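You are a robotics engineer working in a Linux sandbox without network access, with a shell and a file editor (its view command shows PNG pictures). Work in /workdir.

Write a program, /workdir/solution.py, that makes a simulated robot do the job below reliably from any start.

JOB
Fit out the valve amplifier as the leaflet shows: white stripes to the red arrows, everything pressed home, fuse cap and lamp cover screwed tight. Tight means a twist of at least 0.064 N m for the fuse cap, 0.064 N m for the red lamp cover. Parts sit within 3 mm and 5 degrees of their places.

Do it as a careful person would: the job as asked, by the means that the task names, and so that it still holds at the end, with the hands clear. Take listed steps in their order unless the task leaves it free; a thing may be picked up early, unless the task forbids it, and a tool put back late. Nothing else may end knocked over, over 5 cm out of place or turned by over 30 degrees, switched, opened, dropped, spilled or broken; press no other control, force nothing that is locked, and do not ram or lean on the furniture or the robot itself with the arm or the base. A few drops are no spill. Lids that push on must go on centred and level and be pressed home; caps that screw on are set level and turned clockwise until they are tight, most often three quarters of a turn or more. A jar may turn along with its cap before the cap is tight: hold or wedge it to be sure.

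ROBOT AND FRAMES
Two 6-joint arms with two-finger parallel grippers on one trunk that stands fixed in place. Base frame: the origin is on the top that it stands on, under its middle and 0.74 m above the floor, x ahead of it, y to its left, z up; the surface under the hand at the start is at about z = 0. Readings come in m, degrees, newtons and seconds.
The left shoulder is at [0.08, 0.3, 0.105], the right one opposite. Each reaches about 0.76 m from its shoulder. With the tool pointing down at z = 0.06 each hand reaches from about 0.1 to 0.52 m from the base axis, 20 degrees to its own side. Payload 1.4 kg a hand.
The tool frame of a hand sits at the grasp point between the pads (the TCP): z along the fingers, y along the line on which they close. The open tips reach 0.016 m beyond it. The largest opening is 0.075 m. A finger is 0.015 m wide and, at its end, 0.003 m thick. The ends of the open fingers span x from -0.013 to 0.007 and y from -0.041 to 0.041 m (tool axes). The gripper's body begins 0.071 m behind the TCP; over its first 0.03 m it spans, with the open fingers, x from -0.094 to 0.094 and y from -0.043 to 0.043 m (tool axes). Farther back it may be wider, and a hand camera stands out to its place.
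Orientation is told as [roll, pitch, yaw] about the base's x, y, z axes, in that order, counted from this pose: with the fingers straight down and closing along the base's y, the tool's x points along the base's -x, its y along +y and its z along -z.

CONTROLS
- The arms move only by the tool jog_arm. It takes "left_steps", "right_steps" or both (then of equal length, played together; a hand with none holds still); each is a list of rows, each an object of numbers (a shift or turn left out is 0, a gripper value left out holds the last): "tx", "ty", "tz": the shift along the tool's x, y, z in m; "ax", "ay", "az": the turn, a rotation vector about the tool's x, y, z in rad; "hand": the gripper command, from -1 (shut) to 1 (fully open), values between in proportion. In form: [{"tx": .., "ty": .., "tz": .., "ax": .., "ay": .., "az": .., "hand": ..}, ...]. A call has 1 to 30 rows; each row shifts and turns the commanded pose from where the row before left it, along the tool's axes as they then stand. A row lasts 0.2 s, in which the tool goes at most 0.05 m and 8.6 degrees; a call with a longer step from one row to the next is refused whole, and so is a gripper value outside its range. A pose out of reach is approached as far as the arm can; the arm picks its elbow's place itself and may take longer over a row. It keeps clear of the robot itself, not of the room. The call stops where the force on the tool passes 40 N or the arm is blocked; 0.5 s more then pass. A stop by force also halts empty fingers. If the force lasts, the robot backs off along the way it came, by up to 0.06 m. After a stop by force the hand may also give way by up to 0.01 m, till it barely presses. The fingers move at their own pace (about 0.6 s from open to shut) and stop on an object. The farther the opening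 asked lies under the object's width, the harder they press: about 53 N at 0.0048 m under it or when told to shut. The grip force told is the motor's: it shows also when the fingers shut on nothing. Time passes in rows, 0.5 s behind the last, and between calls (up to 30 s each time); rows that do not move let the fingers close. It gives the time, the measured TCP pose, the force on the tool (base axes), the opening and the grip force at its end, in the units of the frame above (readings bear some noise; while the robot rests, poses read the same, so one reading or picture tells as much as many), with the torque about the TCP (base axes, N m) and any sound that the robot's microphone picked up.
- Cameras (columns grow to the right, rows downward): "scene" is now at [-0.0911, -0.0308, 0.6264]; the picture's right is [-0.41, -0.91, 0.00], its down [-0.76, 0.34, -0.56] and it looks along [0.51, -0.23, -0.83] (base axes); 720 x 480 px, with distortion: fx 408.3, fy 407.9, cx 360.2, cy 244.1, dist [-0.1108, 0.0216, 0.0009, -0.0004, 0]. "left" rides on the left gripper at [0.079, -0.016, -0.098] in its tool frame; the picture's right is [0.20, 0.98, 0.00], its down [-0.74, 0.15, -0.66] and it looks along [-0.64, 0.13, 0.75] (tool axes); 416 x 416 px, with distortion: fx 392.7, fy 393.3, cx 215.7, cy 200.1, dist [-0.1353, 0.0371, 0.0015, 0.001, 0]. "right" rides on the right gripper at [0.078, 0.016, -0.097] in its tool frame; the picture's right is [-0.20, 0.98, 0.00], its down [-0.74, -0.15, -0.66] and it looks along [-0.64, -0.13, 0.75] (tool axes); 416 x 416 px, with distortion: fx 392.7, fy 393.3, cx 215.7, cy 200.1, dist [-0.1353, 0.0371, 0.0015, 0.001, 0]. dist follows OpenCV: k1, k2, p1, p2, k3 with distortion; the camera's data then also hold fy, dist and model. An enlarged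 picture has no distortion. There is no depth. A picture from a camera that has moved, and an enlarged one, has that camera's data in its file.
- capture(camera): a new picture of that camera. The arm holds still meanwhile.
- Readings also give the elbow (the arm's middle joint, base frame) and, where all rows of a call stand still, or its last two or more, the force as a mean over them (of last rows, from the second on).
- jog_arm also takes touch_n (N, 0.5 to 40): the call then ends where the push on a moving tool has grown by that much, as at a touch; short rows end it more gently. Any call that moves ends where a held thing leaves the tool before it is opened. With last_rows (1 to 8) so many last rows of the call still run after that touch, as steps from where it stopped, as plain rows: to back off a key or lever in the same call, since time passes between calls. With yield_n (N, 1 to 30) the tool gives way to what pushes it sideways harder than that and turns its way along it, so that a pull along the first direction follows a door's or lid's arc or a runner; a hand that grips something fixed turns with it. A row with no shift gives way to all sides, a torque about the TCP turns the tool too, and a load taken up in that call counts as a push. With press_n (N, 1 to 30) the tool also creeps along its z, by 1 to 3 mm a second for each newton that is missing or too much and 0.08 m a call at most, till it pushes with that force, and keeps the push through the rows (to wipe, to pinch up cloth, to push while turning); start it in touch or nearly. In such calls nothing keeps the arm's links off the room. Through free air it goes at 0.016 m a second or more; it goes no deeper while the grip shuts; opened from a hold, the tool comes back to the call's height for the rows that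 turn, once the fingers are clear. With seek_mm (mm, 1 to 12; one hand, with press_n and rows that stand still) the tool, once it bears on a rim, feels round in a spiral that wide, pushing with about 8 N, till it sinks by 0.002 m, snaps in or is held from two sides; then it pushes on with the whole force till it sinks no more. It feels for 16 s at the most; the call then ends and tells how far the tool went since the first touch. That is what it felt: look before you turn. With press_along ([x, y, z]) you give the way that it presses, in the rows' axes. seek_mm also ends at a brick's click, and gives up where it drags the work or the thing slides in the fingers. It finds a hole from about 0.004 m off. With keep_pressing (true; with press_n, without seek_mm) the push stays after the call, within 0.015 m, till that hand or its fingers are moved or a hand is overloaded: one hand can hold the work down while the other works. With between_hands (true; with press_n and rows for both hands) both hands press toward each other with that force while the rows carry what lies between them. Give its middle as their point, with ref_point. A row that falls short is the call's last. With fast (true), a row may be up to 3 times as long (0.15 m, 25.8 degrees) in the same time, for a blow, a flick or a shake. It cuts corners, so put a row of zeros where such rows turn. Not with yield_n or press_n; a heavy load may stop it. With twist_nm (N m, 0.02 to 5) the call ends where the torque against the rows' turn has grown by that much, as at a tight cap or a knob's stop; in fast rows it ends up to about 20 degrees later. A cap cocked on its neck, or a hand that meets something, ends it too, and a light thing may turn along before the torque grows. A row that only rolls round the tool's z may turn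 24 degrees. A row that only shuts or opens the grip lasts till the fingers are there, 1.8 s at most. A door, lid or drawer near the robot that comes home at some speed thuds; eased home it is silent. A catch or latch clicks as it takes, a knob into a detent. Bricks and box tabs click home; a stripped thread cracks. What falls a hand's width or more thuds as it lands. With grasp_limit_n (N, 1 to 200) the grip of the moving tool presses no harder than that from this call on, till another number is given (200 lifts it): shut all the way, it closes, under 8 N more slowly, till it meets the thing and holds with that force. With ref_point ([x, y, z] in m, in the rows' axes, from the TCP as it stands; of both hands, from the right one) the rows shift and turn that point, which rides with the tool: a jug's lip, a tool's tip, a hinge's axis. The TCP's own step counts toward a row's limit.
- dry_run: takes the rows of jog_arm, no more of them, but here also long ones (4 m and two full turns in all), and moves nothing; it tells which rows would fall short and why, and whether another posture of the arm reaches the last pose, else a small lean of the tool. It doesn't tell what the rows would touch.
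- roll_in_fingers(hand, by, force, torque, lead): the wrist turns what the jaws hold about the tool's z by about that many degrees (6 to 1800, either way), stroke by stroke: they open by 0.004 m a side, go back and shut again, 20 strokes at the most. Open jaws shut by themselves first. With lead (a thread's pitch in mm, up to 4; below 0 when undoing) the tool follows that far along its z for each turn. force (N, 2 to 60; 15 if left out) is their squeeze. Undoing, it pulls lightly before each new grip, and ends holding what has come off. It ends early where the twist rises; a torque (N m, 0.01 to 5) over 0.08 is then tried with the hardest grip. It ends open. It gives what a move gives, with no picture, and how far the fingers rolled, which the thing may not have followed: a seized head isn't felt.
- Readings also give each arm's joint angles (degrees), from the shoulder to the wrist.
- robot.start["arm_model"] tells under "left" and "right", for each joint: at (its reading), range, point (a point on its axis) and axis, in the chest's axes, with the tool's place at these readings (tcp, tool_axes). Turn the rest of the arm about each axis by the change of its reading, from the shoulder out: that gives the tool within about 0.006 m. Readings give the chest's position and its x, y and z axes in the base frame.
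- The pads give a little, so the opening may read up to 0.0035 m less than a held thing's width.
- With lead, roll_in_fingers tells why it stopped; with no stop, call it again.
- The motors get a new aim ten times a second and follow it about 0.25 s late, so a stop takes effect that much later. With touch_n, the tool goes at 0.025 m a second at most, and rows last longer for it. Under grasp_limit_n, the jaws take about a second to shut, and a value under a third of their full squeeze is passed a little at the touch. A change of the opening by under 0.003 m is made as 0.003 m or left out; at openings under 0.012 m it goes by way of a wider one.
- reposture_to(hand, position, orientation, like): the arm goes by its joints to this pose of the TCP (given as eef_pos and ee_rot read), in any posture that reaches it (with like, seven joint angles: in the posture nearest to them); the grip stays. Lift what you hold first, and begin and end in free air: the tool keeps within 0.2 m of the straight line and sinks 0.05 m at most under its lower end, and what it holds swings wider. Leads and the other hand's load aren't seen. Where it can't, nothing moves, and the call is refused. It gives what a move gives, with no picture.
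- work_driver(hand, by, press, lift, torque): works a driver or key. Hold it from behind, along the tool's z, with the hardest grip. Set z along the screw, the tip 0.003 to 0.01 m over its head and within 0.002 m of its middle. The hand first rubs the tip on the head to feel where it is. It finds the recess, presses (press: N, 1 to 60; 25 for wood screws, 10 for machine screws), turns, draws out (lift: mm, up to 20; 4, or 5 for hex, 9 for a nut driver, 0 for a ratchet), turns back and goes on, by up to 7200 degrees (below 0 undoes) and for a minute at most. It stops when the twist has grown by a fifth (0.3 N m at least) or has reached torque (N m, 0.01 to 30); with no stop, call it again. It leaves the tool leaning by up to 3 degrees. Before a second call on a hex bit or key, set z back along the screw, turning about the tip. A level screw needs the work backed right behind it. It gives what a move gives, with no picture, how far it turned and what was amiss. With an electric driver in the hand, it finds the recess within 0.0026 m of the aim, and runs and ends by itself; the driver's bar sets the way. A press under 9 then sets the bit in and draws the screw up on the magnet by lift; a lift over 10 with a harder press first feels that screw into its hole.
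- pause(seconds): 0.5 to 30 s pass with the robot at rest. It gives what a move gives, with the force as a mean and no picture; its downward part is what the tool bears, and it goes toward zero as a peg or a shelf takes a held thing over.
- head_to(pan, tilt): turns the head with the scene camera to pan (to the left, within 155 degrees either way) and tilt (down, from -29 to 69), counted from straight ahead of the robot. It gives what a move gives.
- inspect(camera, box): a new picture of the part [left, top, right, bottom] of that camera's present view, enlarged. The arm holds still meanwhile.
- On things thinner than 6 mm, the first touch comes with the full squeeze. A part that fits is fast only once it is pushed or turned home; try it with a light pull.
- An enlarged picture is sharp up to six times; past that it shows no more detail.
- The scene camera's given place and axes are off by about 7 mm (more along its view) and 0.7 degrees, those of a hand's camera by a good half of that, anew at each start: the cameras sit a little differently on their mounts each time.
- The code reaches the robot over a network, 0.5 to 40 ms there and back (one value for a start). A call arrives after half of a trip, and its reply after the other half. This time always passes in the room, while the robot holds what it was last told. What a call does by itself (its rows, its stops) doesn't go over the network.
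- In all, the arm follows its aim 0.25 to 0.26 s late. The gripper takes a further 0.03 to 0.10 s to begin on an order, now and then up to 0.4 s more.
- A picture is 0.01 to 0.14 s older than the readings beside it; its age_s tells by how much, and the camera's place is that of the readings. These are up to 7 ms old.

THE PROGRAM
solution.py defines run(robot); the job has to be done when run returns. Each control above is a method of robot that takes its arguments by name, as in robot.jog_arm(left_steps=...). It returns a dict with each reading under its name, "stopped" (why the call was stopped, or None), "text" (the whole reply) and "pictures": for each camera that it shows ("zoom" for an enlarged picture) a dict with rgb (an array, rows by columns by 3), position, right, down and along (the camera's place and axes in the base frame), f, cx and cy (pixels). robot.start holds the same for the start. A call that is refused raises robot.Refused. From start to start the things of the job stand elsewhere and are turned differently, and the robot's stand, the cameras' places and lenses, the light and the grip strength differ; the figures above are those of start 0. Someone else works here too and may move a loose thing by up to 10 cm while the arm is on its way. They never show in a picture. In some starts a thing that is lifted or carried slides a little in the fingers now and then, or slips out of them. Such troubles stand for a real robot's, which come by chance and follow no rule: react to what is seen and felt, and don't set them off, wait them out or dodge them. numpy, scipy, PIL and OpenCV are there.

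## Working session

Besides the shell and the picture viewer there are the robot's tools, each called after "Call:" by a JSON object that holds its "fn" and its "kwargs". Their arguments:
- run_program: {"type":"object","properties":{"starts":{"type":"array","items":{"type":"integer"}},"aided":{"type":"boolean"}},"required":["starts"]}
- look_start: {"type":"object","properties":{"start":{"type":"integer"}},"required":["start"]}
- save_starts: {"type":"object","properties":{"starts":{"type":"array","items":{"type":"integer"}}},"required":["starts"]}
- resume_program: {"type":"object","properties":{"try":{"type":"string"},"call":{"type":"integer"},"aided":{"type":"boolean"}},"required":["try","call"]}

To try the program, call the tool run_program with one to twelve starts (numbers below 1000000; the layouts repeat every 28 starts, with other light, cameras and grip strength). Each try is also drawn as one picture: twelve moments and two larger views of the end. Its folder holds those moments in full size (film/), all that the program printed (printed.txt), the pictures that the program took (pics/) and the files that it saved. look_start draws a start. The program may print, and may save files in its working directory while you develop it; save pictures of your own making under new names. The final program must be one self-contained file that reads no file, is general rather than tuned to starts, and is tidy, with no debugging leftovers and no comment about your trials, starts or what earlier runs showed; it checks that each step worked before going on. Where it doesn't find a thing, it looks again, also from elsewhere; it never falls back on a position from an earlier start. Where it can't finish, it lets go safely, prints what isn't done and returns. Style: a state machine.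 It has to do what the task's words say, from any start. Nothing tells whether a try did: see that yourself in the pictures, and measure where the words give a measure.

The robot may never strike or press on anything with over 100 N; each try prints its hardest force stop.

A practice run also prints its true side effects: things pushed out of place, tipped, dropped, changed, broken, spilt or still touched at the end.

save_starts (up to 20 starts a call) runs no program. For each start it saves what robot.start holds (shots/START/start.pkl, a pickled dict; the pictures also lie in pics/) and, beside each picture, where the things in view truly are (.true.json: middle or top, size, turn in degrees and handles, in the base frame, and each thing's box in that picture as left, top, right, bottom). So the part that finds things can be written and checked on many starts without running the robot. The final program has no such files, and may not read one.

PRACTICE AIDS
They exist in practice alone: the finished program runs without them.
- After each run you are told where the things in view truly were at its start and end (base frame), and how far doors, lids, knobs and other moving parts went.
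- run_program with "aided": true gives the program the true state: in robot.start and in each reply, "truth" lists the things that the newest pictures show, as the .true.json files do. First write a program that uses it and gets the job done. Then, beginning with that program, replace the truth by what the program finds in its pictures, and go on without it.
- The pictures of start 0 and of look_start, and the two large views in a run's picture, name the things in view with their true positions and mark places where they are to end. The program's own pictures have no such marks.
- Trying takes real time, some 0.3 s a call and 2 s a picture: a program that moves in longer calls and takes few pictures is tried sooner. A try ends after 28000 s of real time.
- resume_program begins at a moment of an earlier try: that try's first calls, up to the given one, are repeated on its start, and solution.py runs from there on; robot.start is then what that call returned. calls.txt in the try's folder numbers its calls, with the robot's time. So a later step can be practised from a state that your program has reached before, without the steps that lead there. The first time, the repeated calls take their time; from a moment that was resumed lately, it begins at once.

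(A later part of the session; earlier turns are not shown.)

View /tmp/a.png

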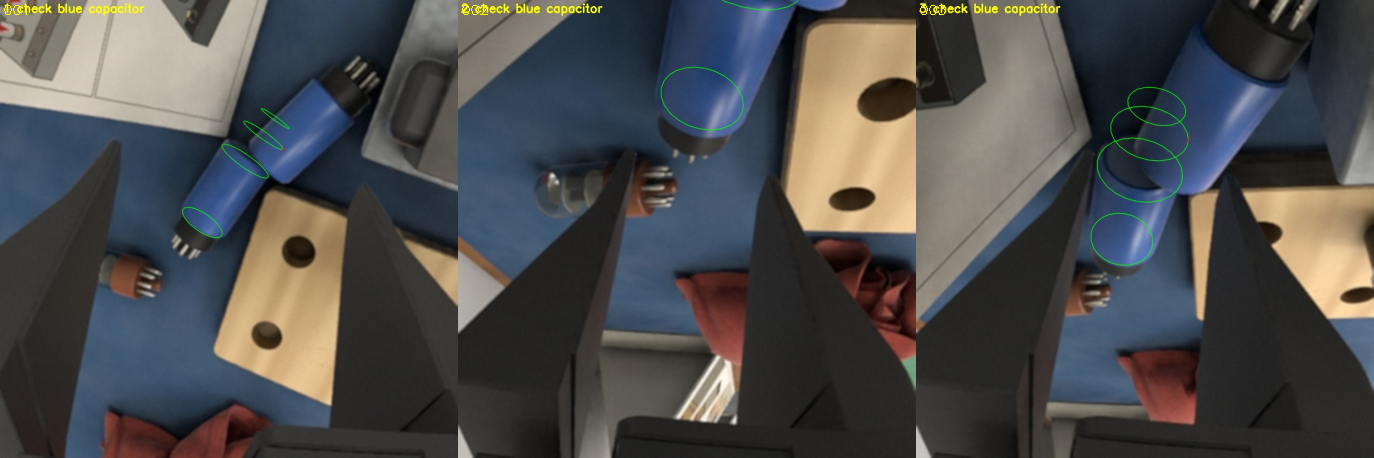

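```bash
cd /workdir; wc -l src/*.py; cat src/00* src/10_geometry.py src/20_calibration.py src/30_rig.py 2>/dev/null
```

```text
   190 src/10_geometry.py
   331 src/20_calibration.py
   204 src/30_rig.py
   234 src/40_space.py
   311 src/50_parts.py
   398 src/60_vision.py
   159 src/65_edges.py
   300 src/70_plan.py
   291 src/80_eyes.py
   200 src/85_hands.py
   239 src/90_job.py
  2857 total
"""Fits out the valve amplifier in the order of its leaflet."""
import enum
import functools
import itertools
from dataclasses import dataclass, field

import cv2
import numpy as np
from scipy.ndimage import minimum_filter1d
from scipy.sparse.csgraph import dijkstra
from scipy.spatial import ConvexHull
from scipy.spatial.transform import Rotation

# ----------------------------------------------------------------------------
# Geometry and kinematics (metres and radians; poses are 4 x 4 matrices)
# ----------------------------------------------------------------------------

DEG, MM = np.pi / 180, 0.001
UP = np.array([0.0, 0.0, 1.0])
TOOL_DOWN = np.diag([-1.0, 1.0, -1.0])
SIDES = {"left": 1, "right": -1}
JOINT_LOW = np.array([-148, -88, 2, -88, 2, -118]) * DEG
JOINT_HIGH = np.array([173, 118, 175, 88, 178, 118]) * DEG
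SHOULDER_OFFSET, UPPER_ARM, FOREARM, WRIST_DROP = 0.02, 0.264, (0.245, 0.0, 0.06), 0.074
WRIST_TO_TCP = np.array([-0.044, 0.0, -0.1663])


class Trouble(Exception):
    """A step has not worked."""


def axis_turn(axis, angle):
    """Rotation matrices about the x, y or z axis (0, 1, 2) for one angle or an array of them."""
    angle = np.asarray(angle, float)
    i, j = (axis + 1) % 3, (axis + 2) % 3
    turn = np.zeros(angle.shape + (3, 3))
    turn[..., axis, axis] = 1
    turn[..., i, i] = turn[..., j, j] = np.cos(angle)
    turn[..., j, i] = np.sin(angle)
    turn[..., i, j] = -turn[..., j, i]
    return turn


def pose(turn=np.eye(3), place=(0.0, 0.0, 0.0)):
    turn, place = np.asarray(turn), np.asarray(place)
    result = np.zeros(np.broadcast_shapes(turn.shape[:-2], place.shape[:-1]) + (4, 4))
    result[..., :3, :3], result[..., :3, 3], result[..., 3, 3] = turn, place, 1
    return result


def spun(angle):
    return pose(axis_turn(2, angle))


def flat_pose(x, y, yaw, z=0.0):
    return pose(axis_turn(2, yaw), (x, y, z))


def inverse(frame):
    back = np.swapaxes(frame[..., :3, :3], -1, -2)
    return pose(back, -(back @ frame[..., :3, 3:])[..., 0])


def apply(frame, points):
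    return np.asarray(points, float) @ np.swapaxes(frame[..., :3, :3], -1, -2) + (
        frame[..., None, :3, 3] if frame.ndim > 2 else frame[:3, 3])


def shifted(frame, shift):
    return pose(frame[..., :3, :3], frame[..., :3, 3] + shift)


def from_step(step):
    """The pose made by a shift and a rotation vector."""
    return pose(cv2.Rodrigues(np.asarray(step[3:], float))[0], step[:3])


def step_between(start, end):
    """Shift and rotation vector from one pose to another, in the axes of the first."""
    change = inverse(start) @ end
    return np.concatenate([change[..., :3, 3], Rotation.from_matrix(change[..., :3, :3]).as_rotvec()], -1)


def unit(vector):
    return vector / np.maximum(np.linalg.norm(vector, axis=-1, keepdims=True), 1e-12)


def wrap(angle):
    return (angle + np.pi) % (2 * np.pi) - np.pi


def heading(vector):
    return np.arctan2(vector[..., 1], vector[..., 0])


def along_axis(axis, place, hint=UP):
    """A pose whose z is the axis and whose x lies toward the hint."""
    z = unit(np.asarray(axis, float))
    if abs(z @ unit(np.asarray(hint, float))) > 0.99:
        hint = np.eye(3)[np.argmin(abs(z))]
    x = unit(hint - z * (z @ hint))
    return pose(np.column_stack([x, np.cross(z, x), z]), place)


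def circle(count):
    """Level unit vectors, evenly spread."""
    angles = np.arange(count) * 2 * np.pi / count
    return np.column_stack([np.cos(angles), np.sin(angles), 0 * angles])


def other_side(side):
    return "left" if side == "right" else "right"


def arm_root(side):
    return np.array([0.06, 0.3 * SIDES[side], 0.105])


def link_frames(side, joints):
    """Frames of the upper arm, forearm, wrist, wrist's end and tool."""
    sign, q = SIDES[side], np.moveaxis(np.asarray(joints), -1, 0)
    turn = axis_turn(2, -sign * q[0])
    place = arm_root(side) + turn[..., 0] * SHOULDER_OFFSET
    frames = []
    for bend, link in ((q[1], (0, 0, UPPER_ARM)), (q[2] - np.pi / 2, FOREARM), (q[3] - np.pi / 2, (0, 0, -WRIST_DROP))):
        turn = turn @ axis_turn(1, bend)
        frames.append(pose(turn, place))
        place = place + turn @ np.array(link)
    turn = turn @ axis_turn(0, sign * (q[4] - np.pi / 2))
    frames.append(pose(turn, place))
    turn = turn @ axis_turn(2, sign * q[5])
    return frames + [pose(turn @ TOOL_DOWN, place + turn @ WRIST_TO_TCP)]


def tool_pose(side, joints):
    return link_frames(side, joints)[-1]


def joints_for(side, tool):
    """Elbow-up joint angles for tool poses; not a number where the arm is too short."""
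    sign, turn = SIDES[side], tool[..., :3, :3] @ TOOL_DOWN
    wrist = tool[..., :3, 3] - turn @ WRIST_TO_TCP - arm_root(side)
    swing = heading(wrist)
    rest = axis_turn(2, -swing) @ turn
    pitch = np.arctan2(rest[..., 0, 2], rest[..., 2, 2])
    out = np.hypot(wrist[..., 0], wrist[..., 1]) - SHOULDER_OFFSET + WRIST_DROP * np.sin(pitch)
    up = wrist[..., 2] + WRIST_DROP * np.cos(pitch)
    fore = np.linalg.norm(FOREARM)
    cosine = (out ** 2 + up ** 2 - UPPER_ARM ** 2 - fore ** 2) / (2 * UPPER_ARM * fore)
    bend = np.arccos(np.where(abs(cosine) <= 1, cosine, np.nan))
    shoulder = np.arctan2(out, up) - np.arctan2(fore * np.sin(bend), UPPER_ARM + fore * cosine)
    elbow = bend + np.arctan2(FOREARM[2], FOREARM[0])
    return np.stack([-sign * swing, shoulder, elbow, pitch + np.pi - shoulder - elbow,
                     np.pi / 2 - sign * np.arcsin(np.clip(rest[..., 1, 2], -1, 1)),
                     sign * np.arctan2(rest[..., 1, 0], rest[..., 1, 1])], -1)


def wrist_room(joints):
    """How far the wrist is from coming over the first joint's axis, where the arm loses its way."""
    q = np.moveaxis(np.asarray(joints), -1, 0)
    return (SHOULDER_OFFSET + UPPER_ARM * np.sin(q[1]) + FOREARM[0] * np.sin(q[1] + q[2]) - FOREARM[2] * np.cos(q[1] + q[2])
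            + WRIST_DROP * np.sin(q[1] + q[2] + q[3]) - 0.04)


def joint_margin(joints):
    """How far a posture is from the joints' ends and from the stretched or sideways-locked arm."""
    low = np.maximum(JOINT_LOW, np.array([-148, -88, 30, -88, 12, -118]) * DEG)
    high = np.minimum(JOINT_HIGH, np.array([173, 118, 175, 88, 168, 118]) * DEG)
    return np.nan_to_num(np.minimum(joints - low, high - joints).min(-1), nan=-1.0)


def gravity_torques(side, joints):
    """Rough torque of the arm's own weight about each joint."""
    upper, fore, wrist, end, tool = link_frames(side, joints)
    places = [frame[:3, 3] for frame in (upper, fore, wrist, end)]
    masses = [(1.3, (places[0] + places[1]) / 2), (1.0, (places[1] + places[2]) / 2),
              (0.8, (places[2] + places[3]) / 2), (0.75, places[3] + 0.07 * tool[:3, 2])]
    axes = [upper[:3, 1]] * 3 + [end[:3, 0] * SIDES[side]]
    torques = np.zeros(6)
    for k, (place, axis) in enumerate(zip(places, axes)):
        lever = sum(mass * (centre - place) for mass, centre in masses[k:])
        torques[k + 1] = 9.81 * (lever[0] * axis[1] - lever[1] * axis[0])
    return torques


def slopes(function, point, size=1e-5):
    """Value and Jacobian of a function, by differences."""
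    value = function(point)
    return value, np.stack([(function(point + size * e) - value) / size for e in np.eye(len(point))], -1)


# ----------------------------------------------------------------------------
# Pictures, and the calibration of arms and cameras against the chassis
# ----------------------------------------------------------------------------

DECK_Z, SOCKET_Z = 0.0555, 0.059
FRONT_SOCKETS = [(-0.002, y) for y in (0.136, 0.074, 0.012, -0.062, -0.124)]
BACK_SOCKETS = [(0.062, y) for y in (0.096, 0.034, -0.032)]
SHAFTS = [(-0.0635, y) for y in (0.150, 0.098, 0.046, -0.006)]
PIN_HOLES = [(0.00875 * np.cos(a), 0.00875 * np.sin(a)) for a in np.arange(22.5, 360, 45) * DEG]
DIAL_DOTS = [(0.017 * np.cos(a), 0.017 * np.sin(a)) for a in np.arange(-120, 121, 30) * DEG]
FINGERTIP = np.array([(5.6, 0.16, 15.2), (-4.7, 0.16, 15.2), (-31.7, 0.16, -12), (5.6, 7.4, -12), (5.6, 2.7, 15.2)]) * MM


class Picture:
    """A picture with its lens and the best known pose of its camera."""

    def __init__(self, camera, data):
        self.camera, self.rgb = camera, np.asarray(data["rgb"])
        self.size = np.array(self.rgb.shape[1::-1])
        self.focal = np.array([data["f"], data.get("fy", data["f"])])
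        self.centre = np.array([data["cx"], data["cy"]])
        self.distortion = np.asarray(data.get("dist", np.zeros(5)), float)
        left, _, right = np.linalg.svd(np.column_stack([data["right"], data["down"], data["along"]]))
        self.told = pose(left @ right, data["position"])
        self.frame = self.told

    def project(self, points, frame=None):
        """Pixels of points; far outside of the picture for points that the camera cannot see."""
        frame = self.frame if frame is None else frame
        local = (np.asarray(points) - frame[:3, 3]) @ frame[:3, :3]
        depth = np.maximum(local[..., 2], 1e-4)
        x, y = local[..., 0] / depth, local[..., 1] / depth
        square = x * x + y * y
        if self.distortion.any():
            k1, k2, p1, p2 = self.distortion[:4]
            gain = 1 + np.minimum(square, 2.5) * (k1 + k2 * np.minimum(square, 2.5))
            x, y = (x * gain + 2 * p1 * x * y + p2 * (square + 2 * x * x),
                    y * gain + 2 * p2 * x * y + p1 * (square + 2 * y * y))
        pixels = np.stack([x, y], -1) * self.focal + self.centre
        return np.where(((local[..., 2] > 0.01) & (square < 3))[..., None], pixels, -1e4)

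    def rays(self, pixels):
        lens = np.array([[self.focal[0], 0, self.centre[0]], [0, self.focal[1], self.centre[1]], [0, 0, 1]])
        flat = cv2.undistortPointsIter(np.reshape(pixels, (-1, 1, 2)).astype(float), lens, self.distortion,
                                       None, None, (cv2.TERM_CRITERIA_COUNT, 20, 0))[:, 0]
        return np.column_stack([flat, np.ones(len(flat))]) @ self.frame[:3, :3].T

    def on_level(self, pixels, z):
        rays = self.rays(pixels)
        return self.frame[:3, 3] + rays * (z - self.frame[2, 3]) / rays[:, 2:]

    def holds(self, pixels, border=1):
        return np.all((pixels >= border) & (pixels <= self.size - 1 - border), -1)

    def scale_at(self, point):
        """Metres for each pixel at that point."""
        return np.linalg.norm(point - self.frame[:3, 3], axis=-1) / self.focal[0]


def sample(image, pixels):
    """Image values at an array of pixels, interpolated."""
    flat = pixels.reshape(-1, 2).astype(np.float32)
    width = 1024
    padded = np.pad(flat, ((0, width - len(flat) % width), (0, 0))).reshape(-1, width, 2)
    values = cv2.remap(image, padded, None, cv2.INTER_LINEAR, borderMode=cv2.BORDER_REPLICATE)
    return values.reshape((-1,) + image.shape[2:])[:len(flat)].reshape(pixels.shape[:-1] + image.shape[2:])


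def level_grid(x_range, y_range, z, step):
    x, y = np.meshgrid(np.arange(*x_range, step), np.arange(*y_range, step), indexing="ij")
    return np.stack([x, y, np.full(x.shape, z)], -1)


def peak_of(scores):
    """Best score and its place between the cells, or None where that lies on the border."""
    i, j = np.unravel_index(np.argmax(scores), scores.shape)
    if not (0 < i < scores.shape[0] - 1 and 0 < j < scores.shape[1] - 1):
        return None
    place = []
    for k, (a, b, c) in ((i, scores[i - 1:i + 2, j]), (j, scores[i, j - 1:j + 2])):
        place.append(k + 0.5 * (a - c) / min(a - 2 * b + c, -1e-9))
    return scores[i, j], np.array(place)


def pattern(half, step, ground, discs):
    """A square drawing of discs, each given as x, y, radius and shade."""
    cells = np.arange(-round(half / step), round(half / step) + 1) * step
    drawing = np.full((len(cells), len(cells)), ground, np.float32)
    for x, y, radius, shade in discs:
        cover = np.clip((radius - np.hypot(cells[:, None] - x, cells - y)) / (1.5 * step) + 0.5, 0, 1)
        drawing += (cover * (shade - drawing)).astype(np.float32)
    return drawing


def find_pattern(picture, grey, frame, centre, drawing, step, reach, least):
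    """The pixel at which a flat pattern shows that is expected round a point of the frame."""
    cells = np.arange(-(len(drawing) // 2 + round(reach / step)), len(drawing) // 2 + round(reach / step) + 1) * step
    grid = np.stack(np.broadcast_arrays(cells[:, None], cells, 0.0), -1) + centre
    pixels = picture.project(apply(frame, grid))
    patch = sample(grey, pixels)
    found = peak_of(cv2.matchTemplate(patch, drawing, cv2.TM_CCOEFF_NORMED))
    if found is None or found[0] < least or patch.std() < 6:
        return None
    pixel = picture.project(apply(frame, centre + np.append(found[1] - round(reach / step), 0) * step))
    return pixel if picture.holds(pixel, 0.6 * step * len(drawing) / 2 / picture.scale_at(apply(frame, centre))) else None


def chassis_marks(picture, chassis, screens, reach=None):
    """Points of the chassis and their pixels: whole sockets and dials within a reach, else single holes and dots."""
    grey = picture.rgb.min(2).astype(np.float32)
    if reach:
        step = 0.0006
        socket = pattern(0.019, step, 0.5, [(0, 0, 0.0158, 1), (0, 0, 0.0042, 0), (-0.004, 0, 0.002, 0)]
                         + [(x, y, 0.0014, 0.1) for x, y in PIN_HOLES])
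        dial = cv2.GaussianBlur(pattern(0.019, step, 0, [(x, y, 0.0014, 1) for x, y in DIAL_DOTS]), (0, 0), 1)
        wanted = [((x, y, SOCKET_Z), socket, 0.7) for x, y in FRONT_SOCKETS + BACK_SOCKETS]
        wanted += [((x, y, DECK_Z), dial, 0.45) for x, y in SHAFTS]
    else:
        step, reach = 0.0003, 0.0018
        hole = cv2.GaussianBlur(pattern(0.0027, step, 1, [(0, 0, 0.0014, 0)]), (0, 0), 1)
        dot = cv2.GaussianBlur(pattern(0.003, step, 0, [(0, 0, 0.001, 1)]), (0, 0), 1.3)
        wanted = [((x + u, y + v, SOCKET_Z), hole, 0.8) for x, y in FRONT_SOCKETS + BACK_SOCKETS for u, v in PIN_HOLES]
        wanted += [((x + u, y + v, DECK_Z), dot, 0.8) for x, y in SHAFTS for u, v in DIAL_DOTS]
    points, pixels = [], []
    eye, places = picture.frame[:3, 3], apply(chassis, [centre for centre, _, _ in wanted]) + 0.002 * UP
    shows = (unit(eye - places)[:, 2] > 0.2) & picture.holds(picture.project(places), 0) & ~screens.hide(eye, places)
    for centre, drawing, least in itertools.compress(wanted, shows):
        pixel = find_pattern(picture, grey, chassis, np.array(centre), drawing, step, reach, least)
        if pixel is not None:
            points.append(centre)
            pixels.append(pixel)
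    return np.reshape(points, (-1, 3)), np.reshape(pixels, (-1, 2))


class Calibration:
    """A Kalman filter over the chassis' pose, the cameras' mounts and the errors of the joints.

    Each camera also has a passing error that is forgotten as its joints move on, so that
< truncated lines 343-449 >
....at["chassis"]])) @ camera(state)

        self.locate(picture)
        chassis, count = self.chassis, 0
        scale = picture.scale_at(chassis[:3, 3] + UP * DECK_Z)
        for search in ([reach, 0.004] if reach else []):
            points, pixels = chassis_marks(picture, chassis, screens, search)
            if len(points) < 2:
                break
            state = self.fitted(picture, over_chassis, points, pixels, max(0.0008 / scale, 0.5))[0]
            picture.frame, chassis = camera(state), flat_pose(*state[self.at["chassis"]])
        points, pixels = chassis_marks(picture, chassis, screens)
        if len(points) >= 5:
            noise = max(0.00015 / scale, 0.35)
            state, covariance, misses = self.fitted(picture, over_chassis, points, pixels, noise)
            count = int(np.sum(misses < 2.5 * noise))
            if count >= max(5, 0.6 * len(points)):
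                self.state, self.covariance = state, covariance
            else:
                count = 0
        self.locate(picture)
        return count

    def take_in_fingertips(self, pictures, opening):
        """Refines a hand camera's mount from the open fingers, which are dark in all of its pictures."""
        lens, side, half, reach = pictures[0], pictures[0].camera, 26, 14
        shade = np.minimum(np.max([picture.rgb.max(2) for picture in pictures], 0), 110).astype(np.float32)
        state, covariance = self.state, self.covariance
        for _ in range(2):
            tips, pixels = [], []
            for outline in ((FINGERTIP + (0, opening / 2, 0)) * (1, sign, 1) for sign in (-1, 1)):
                corners = lens.project(outline, self.mount(side, state))
                centre = np.round(corners[0] + (0, 15))
                drawing = np.full((8 * (2 * half + 1),) * 2, 255, np.uint8)
                cv2.fillPoly(drawing, [np.round(8 * (corners - centre + half) + 3.5).astype(np.int32)], 0)
                drawing = cv2.resize(drawing, None, fx=1 / 8, fy=1 / 8, interpolation=cv2.INTER_AREA).astype(np.float32)
                patch = cv2.getRectSubPix(shade, (2 * (half + reach) + 1,) * 2, tuple(centre))
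                found = peak_of(cv2.matchTemplate(patch, drawing, cv2.TM_CCOEFF_NORMED))
                if found and found[0] > 0.85:
                    tips.append(outline[0])
                    pixels.append(corners[0] + found[1][::-1] - reach)
            if len(tips) < 2:
                return False
            state, covariance, _ = self.fitted(lens, functools.partial(self.mount, side), np.array(tips), np.array(pixels), 0.6)
        self.state, self.covariance = state, covariance
        return True

    def take_in_level(self, picture, point, level):
        """Refines the calibration from a point that is known to lie at a level; returns the change of the camera's pose."""
        camera, before = self.camera_model(picture), inverse(picture.frame)
        height, measure = slopes(lambda state: apply(camera(state) @ before, point)[2], self.state)
        gain = self.covariance @ measure / (measure @ self.covariance @ measure + 0.0015 ** 2)
        self.state = self.state + gain * np.clip(level - height, -0.005, 0.005)
        self.covariance = self.covariance - np.outer(gain, measure @ self.covariance)
        self.locate(picture)
        return picture.frame @ before

    def fix_chassis(self):
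        """From now on the chassis is where it is now thought to be, and all else is told against it."""
        index = self.at["chassis"]
        shared = self.covariance[:, index]
        self.covariance = self.covariance - shared @ np.linalg.solve(shared[index], shared.T) + 1e-14 * np.eye(len(self.state))


def read_tool(reply, side):
    turn = Rotation.from_euler("xyz", reply[side + "_ee_rot"], degrees=True).as_matrix()
    return pose(turn @ TOOL_DOWN, reply[side + "_eef_pos"])


def find_chassis(picture):
    """The chassis' x, y and yaw from its eight white sockets in a wide picture, or None."""
    step = 0.003
    grid = level_grid((0.0, 0.8), (-0.8, 0.8), SOCKET_Z, step)
    pixels = picture.project(grid)
    grey = sample(picture.rgb.min(2).astype(np.float32), pixels) * picture.holds(pixels)
    socket = pattern(0.024, step, 0.5, [(0, 0, 0.0158, 1), (0, 0, 0.005, 0.4)])
    match = cv2.matchTemplate(np.pad(grey.astype(np.float32), len(socket) // 2), socket, cv2.TM_CCOEFF_NORMED)
    match = cv2.dilate(np.clip(np.nan_to_num(match), 0, 1), np.ones((2, 2))) ** 2
    best = (0.0, None)
    for yaw in np.arange(-45, 45.1, 1.5) * DEG:
        offsets = np.round(np.array(FRONT_SOCKETS + BACK_SOCKETS) @ axis_turn(2, yaw)[:2, :2].T / step).astype(int)
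        total = sum(np.roll(match, -offset, (0, 1)) for offset in offsets)
        cell = np.unravel_index(np.argmax(total), total.shape)
        best = max(best, (total[cell], (*grid[cell][:2], yaw)), key=lambda entry: entry[0])
    return best[1] if best[0] > 2.5 else None


# ----------------------------------------------------------------------------
# The robot, moved in true (calibrated) poses
# ----------------------------------------------------------------------------

FULL_OPENING = 0.075
ROW_SECONDS = 0.2
JOINT_LAG = 0.3 * DEG
STIFFNESS = np.array([85.0, 85.0, 85.0, 12.0, 12.0, 12.0])
ROW_KEYS = ("tx", "ty", "tz", "ax", "ay", "az")


def straight_poses(start, end, count):
    """Evenly spaced poses after the start, up to the end."""
    step = step_between(start, end)
    shares = np.arange(1, count + 1)[:, None] / count
    return start @ pose(Rotation.from_rotvec(shares * step[3:]).as_matrix(), shares * step[:3])


def bent(side, joints, point, force):
    """What the soft arm has to be told, so that in this posture a point of the tool exerts that force."""
    return joints + slopes(lambda posture: apply(tool_pose(side, posture), point), joints)[1].T @ force / STIFFNESS


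class Rig:
    """The arms, the head and the cameras."""

    def __init__(self, robot):
        self.robot, self.reply = robot, robot.start
        self.calibration = Calibration(robot.start)
        self.commanded = {side: read_tool(robot.start, side) for side in SIDES}
        self.lenses = {name: Picture(name, data) for name, data in robot.start["pictures"].items()}
        self.aim = {side: FULL_OPENING for side in SIDES}
        self.heard = ""

    def call(self, control, **arguments):
        try:
            reply = getattr(self.robot, control)(**arguments)
        except self.robot.Refused as refusal:
            raise Trouble(f"{control} was refused: {refusal}") from None
        self.heard += "".join(line for line in reply["text"].splitlines() if line.startswith("heard"))
        if "left_eef_pos" in reply:
            self.reply = reply
            for side in SIDES:
                self.calibration.arm_moved(side, self.read_joints(side))
        return reply

    def read_joints(self, side):
        joints = joints_for(side, read_tool(self.reply, side))
        told = np.array(self.reply[side + "_joint angles"])[[0, 1, 3, 4, 5, 6]] * DEG
        return joints if np.all(abs(joints - told) < 1 * DEG) else told

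    def joints(self, side):
        return self.calibration.true_joints(side, self.read_joints(side))

    def tool(self, side):
        return tool_pose(side, self.joints(side))

    def width(self, side):
        return self.reply[side + "_width"]

    def force(self, side):
        return np.array(self.reply[side + "_contact_force"])

    # Looking

    def turn_head(self, point):
        offset = point - self.lenses["scene"].told[:3, 3]
        tilt = np.arctan2(-offset[2], np.hypot(offset[0], offset[1]))
        self.call("head_to", pan=float(np.clip(heading(offset) / DEG, -150, 150)), tilt=float(np.clip(tilt / DEG, -25, 68)))
        self.calibration.head_moved()
        return self.look("scene")

    def look(self, camera):
        picture = Picture(camera, self.call("capture", camera=camera)["pictures"][camera])
        self.calibration.locate(picture)
        self.lenses[camera] = picture
        return picture

    def lens(self, camera):
        """The camera as it stands now, for telling where things will show."""
        lens = self.lenses[camera]
        view = Picture.__new__(Picture)
        view.__dict__.update(lens.__dict__)
        if camera != "scene":
            view.told = read_tool(self.reply, camera) @ self.calibration.nominal_mount[camera]
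        self.calibration.locate(view)
        return view

    def look_closely(self, camera, points, border=0.01):
        """An enlarged picture of these points, or None if they are out of view."""
        lens, points = self.lens(camera), np.reshape(points, (-1, 3))
        pixels = lens.project(points)
        if pixels.min() < -2000 or not lens.holds(pixels.mean(0), 4):
            return None
        half = (np.ptp(pixels, axis=0) / 2 + border / lens.scale_at(points.mean(0)))
        half = np.maximum(half, lens.size / 12)
        middle = (pixels.min(0) + pixels.max(0)) / 2
        low, high = np.maximum(middle - half, 0), np.minimum(middle + half, lens.size - 1)
        if np.all(high - low > 0.8 * lens.size):
            return self.look(camera)
        reply = self.call("inspect", camera=camera, box=[int(round(v)) for v in (*low, *high)])
        picture = Picture(camera, reply["pictures"]["zoom"])
        self.calibration.locate(picture)
        return picture

    # Moving

    def jog(self, side, joints, opening=None, **options):
        """Runs through true postures, one for each row. The fingers narrow in the first row or widen in the last."""
        joints = np.reshape(joints, (-1, 6))
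        if np.isnan(joints).any():
            raise Trouble("a pose is out of reach")
        anchors = np.unique(np.r_[np.arange(0, len(joints), 5), len(joints) - 1])
        errors = np.array([joints[k] - self.calibration.read_joints(side, joints[k]) for k in anchors])
        errors = np.column_stack([np.interp(np.arange(len(joints)), anchors, column) for column in errors.T])
        poses = tool_pose(side, np.clip(joints - errors, JOINT_LOW, JOINT_HIGH))
        steps = step_between(np.concatenate([self.commanded[side][None], poses[:-1]]), poses)
        rows = [dict(zip(ROW_KEYS, map(float, step))) for step in steps]
        if opening is not None:
            row = rows[0 if opening < self.aim[side] else -1]
            row["hand"] = self.grip_command(side, opening)
        for first in range(0, len(rows), 30):
            reply = self.call("jog_arm", **{side + "_steps": rows[first:first + 30]}, **options)
            if reply["stopped"] or "out of reach" in reply["text"]:
                self.relax(side)
                if "twist" in (reply["stopped"] or ""):
                    return reply
                raise Trouble(f"the {side} arm did not get through its move: {reply['stopped'] or 'out of reach'}")
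        self.commanded[side] = poses[-1]
        return reply

    def relax(self, side):
        """Makes the pose in which the arm stands its commanded one."""
        self.call("reposture_to", hand=side, position=self.reply[side + "_eef_pos"], orientation=self.reply[side + "_ee_rot"])
        self.commanded[side] = read_tool(self.reply, side)

    def grip_command(self, side, opening):
        self.aim[side] = float(np.clip(opening, 0, FULL_OPENING))
        return 2 * self.aim[side] / FULL_OPENING - 1

    def set_fingers(self, side, opening, squeeze=200.0):
        self.call("jog_arm", **{side + "_steps": [{"hand": self.grip_command(side, opening)}]}, grasp_limit_n=squeeze)

    def glide(self, side, target, speed=0.08, lead=0.0):
        """Moves the tool in a straight line; the lead is added to the joints to make up for their lag."""
        start = self.tool(side)
        step = step_between(start, target)
        count = int(np.ceil(max(np.linalg.norm(step[:3]) / (speed * ROW_SECONDS), np.linalg.norm(step[3:]) / (6 * DEG), 1)))
        return self.jog(side, joints_for(side, straight_poses(start, target, count)) + lead)

    def lead_toward(self, side, target):
        """By how much the joints have to be told past a pose to get there."""
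        return JOINT_LAG * np.clip((joints_for(side, target) - self.joints(side)) / JOINT_LAG, -1, 1)

    def push(self, side, point, force):
        """Bends the soft arm so that a point of the tool pushes straight down; returns the reply."""
        told = self.calibration.true_joints(side, joints_for(side, self.commanded[side]))
        goal = bent(side, self.joints(side), point, -UP * force)
        return self.jog(side, told + np.array([0.4, 0.75, 1, 1])[:, None] * (goal - told))

    def ease(self, side):
        """Takes the push off the arm."""
        told = self.calibration.true_joints(side, joints_for(side, self.commanded[side]))
        self.jog(side, np.linspace(told, self.joints(side), 3)[1:])


class Descent:
    """Brings a point of the tool exactly over a place and lowers it from there.

    Friction leaves each joint short of its aim by a steady amount if it always comes from
    the same side, so each approach starts a little higher and learns from the one before.
    """

    def __init__(self, rig, side, point, target):
        self.rig, self.side, self.point, self.target = rig, side, point, target
        run_up = joints_for(side, shifted(target, 0.007 * UP)) - joints_for(side, target)
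        self.run_up = np.copysign(np.maximum(abs(run_up), 0.7 * DEG), run_up)
        self.lead = -JOINT_LAG * np.sign(self.run_up)

    def miss(self):
        return apply(self.rig.tool(self.side), self.point) - apply(self.target, self.point)

    def hover_at(self, target, tolerance):
        self.target, goal = target, joints_for(self.side, target)
        for _ in range(4):
            self.rig.jog(self.side, [goal + self.run_up] * 2 + [goal + share * self.run_up + self.lead for share in (0.4, 0)])
            self.lead = np.clip(self.lead + goal - self.rig.joints(self.side), -4 * JOINT_LAG, 4 * JOINT_LAG)
            if np.linalg.norm(self.miss()[:2]) < tolerance:
                return

    def sink(self, depth, speed=0.02):
        """Goes down by so much; returns how far the point has stayed above that."""
        start, self.target = self.target, shifted(self.target, -depth * UP)
        poses = straight_poses(start, self.target, int(np.ceil(max(abs(depth) / (speed * ROW_SECONDS), 1))))
        self.rig.jog(self.side, joints_for(self.side, poses) + self.lead)
        return self.miss()[2]

    def feel_down(self, rim, level):
        """Lowers the point in short steps past a rim, till it is held up or at the level; returns how high it then is."""
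        for stop in np.unique(np.maximum(rim - np.array([0.004, 0.009, 0.02, 0.045, 0.07]), level - 0.001))[::-1]:
            if self.sink(apply(self.target, self.point)[2] - stop, 0.02 if stop > rim - 0.01 else 0.05) > 0.0028:
                break
        return apply(self.rig.tool(self.side), self.point)[2]
```

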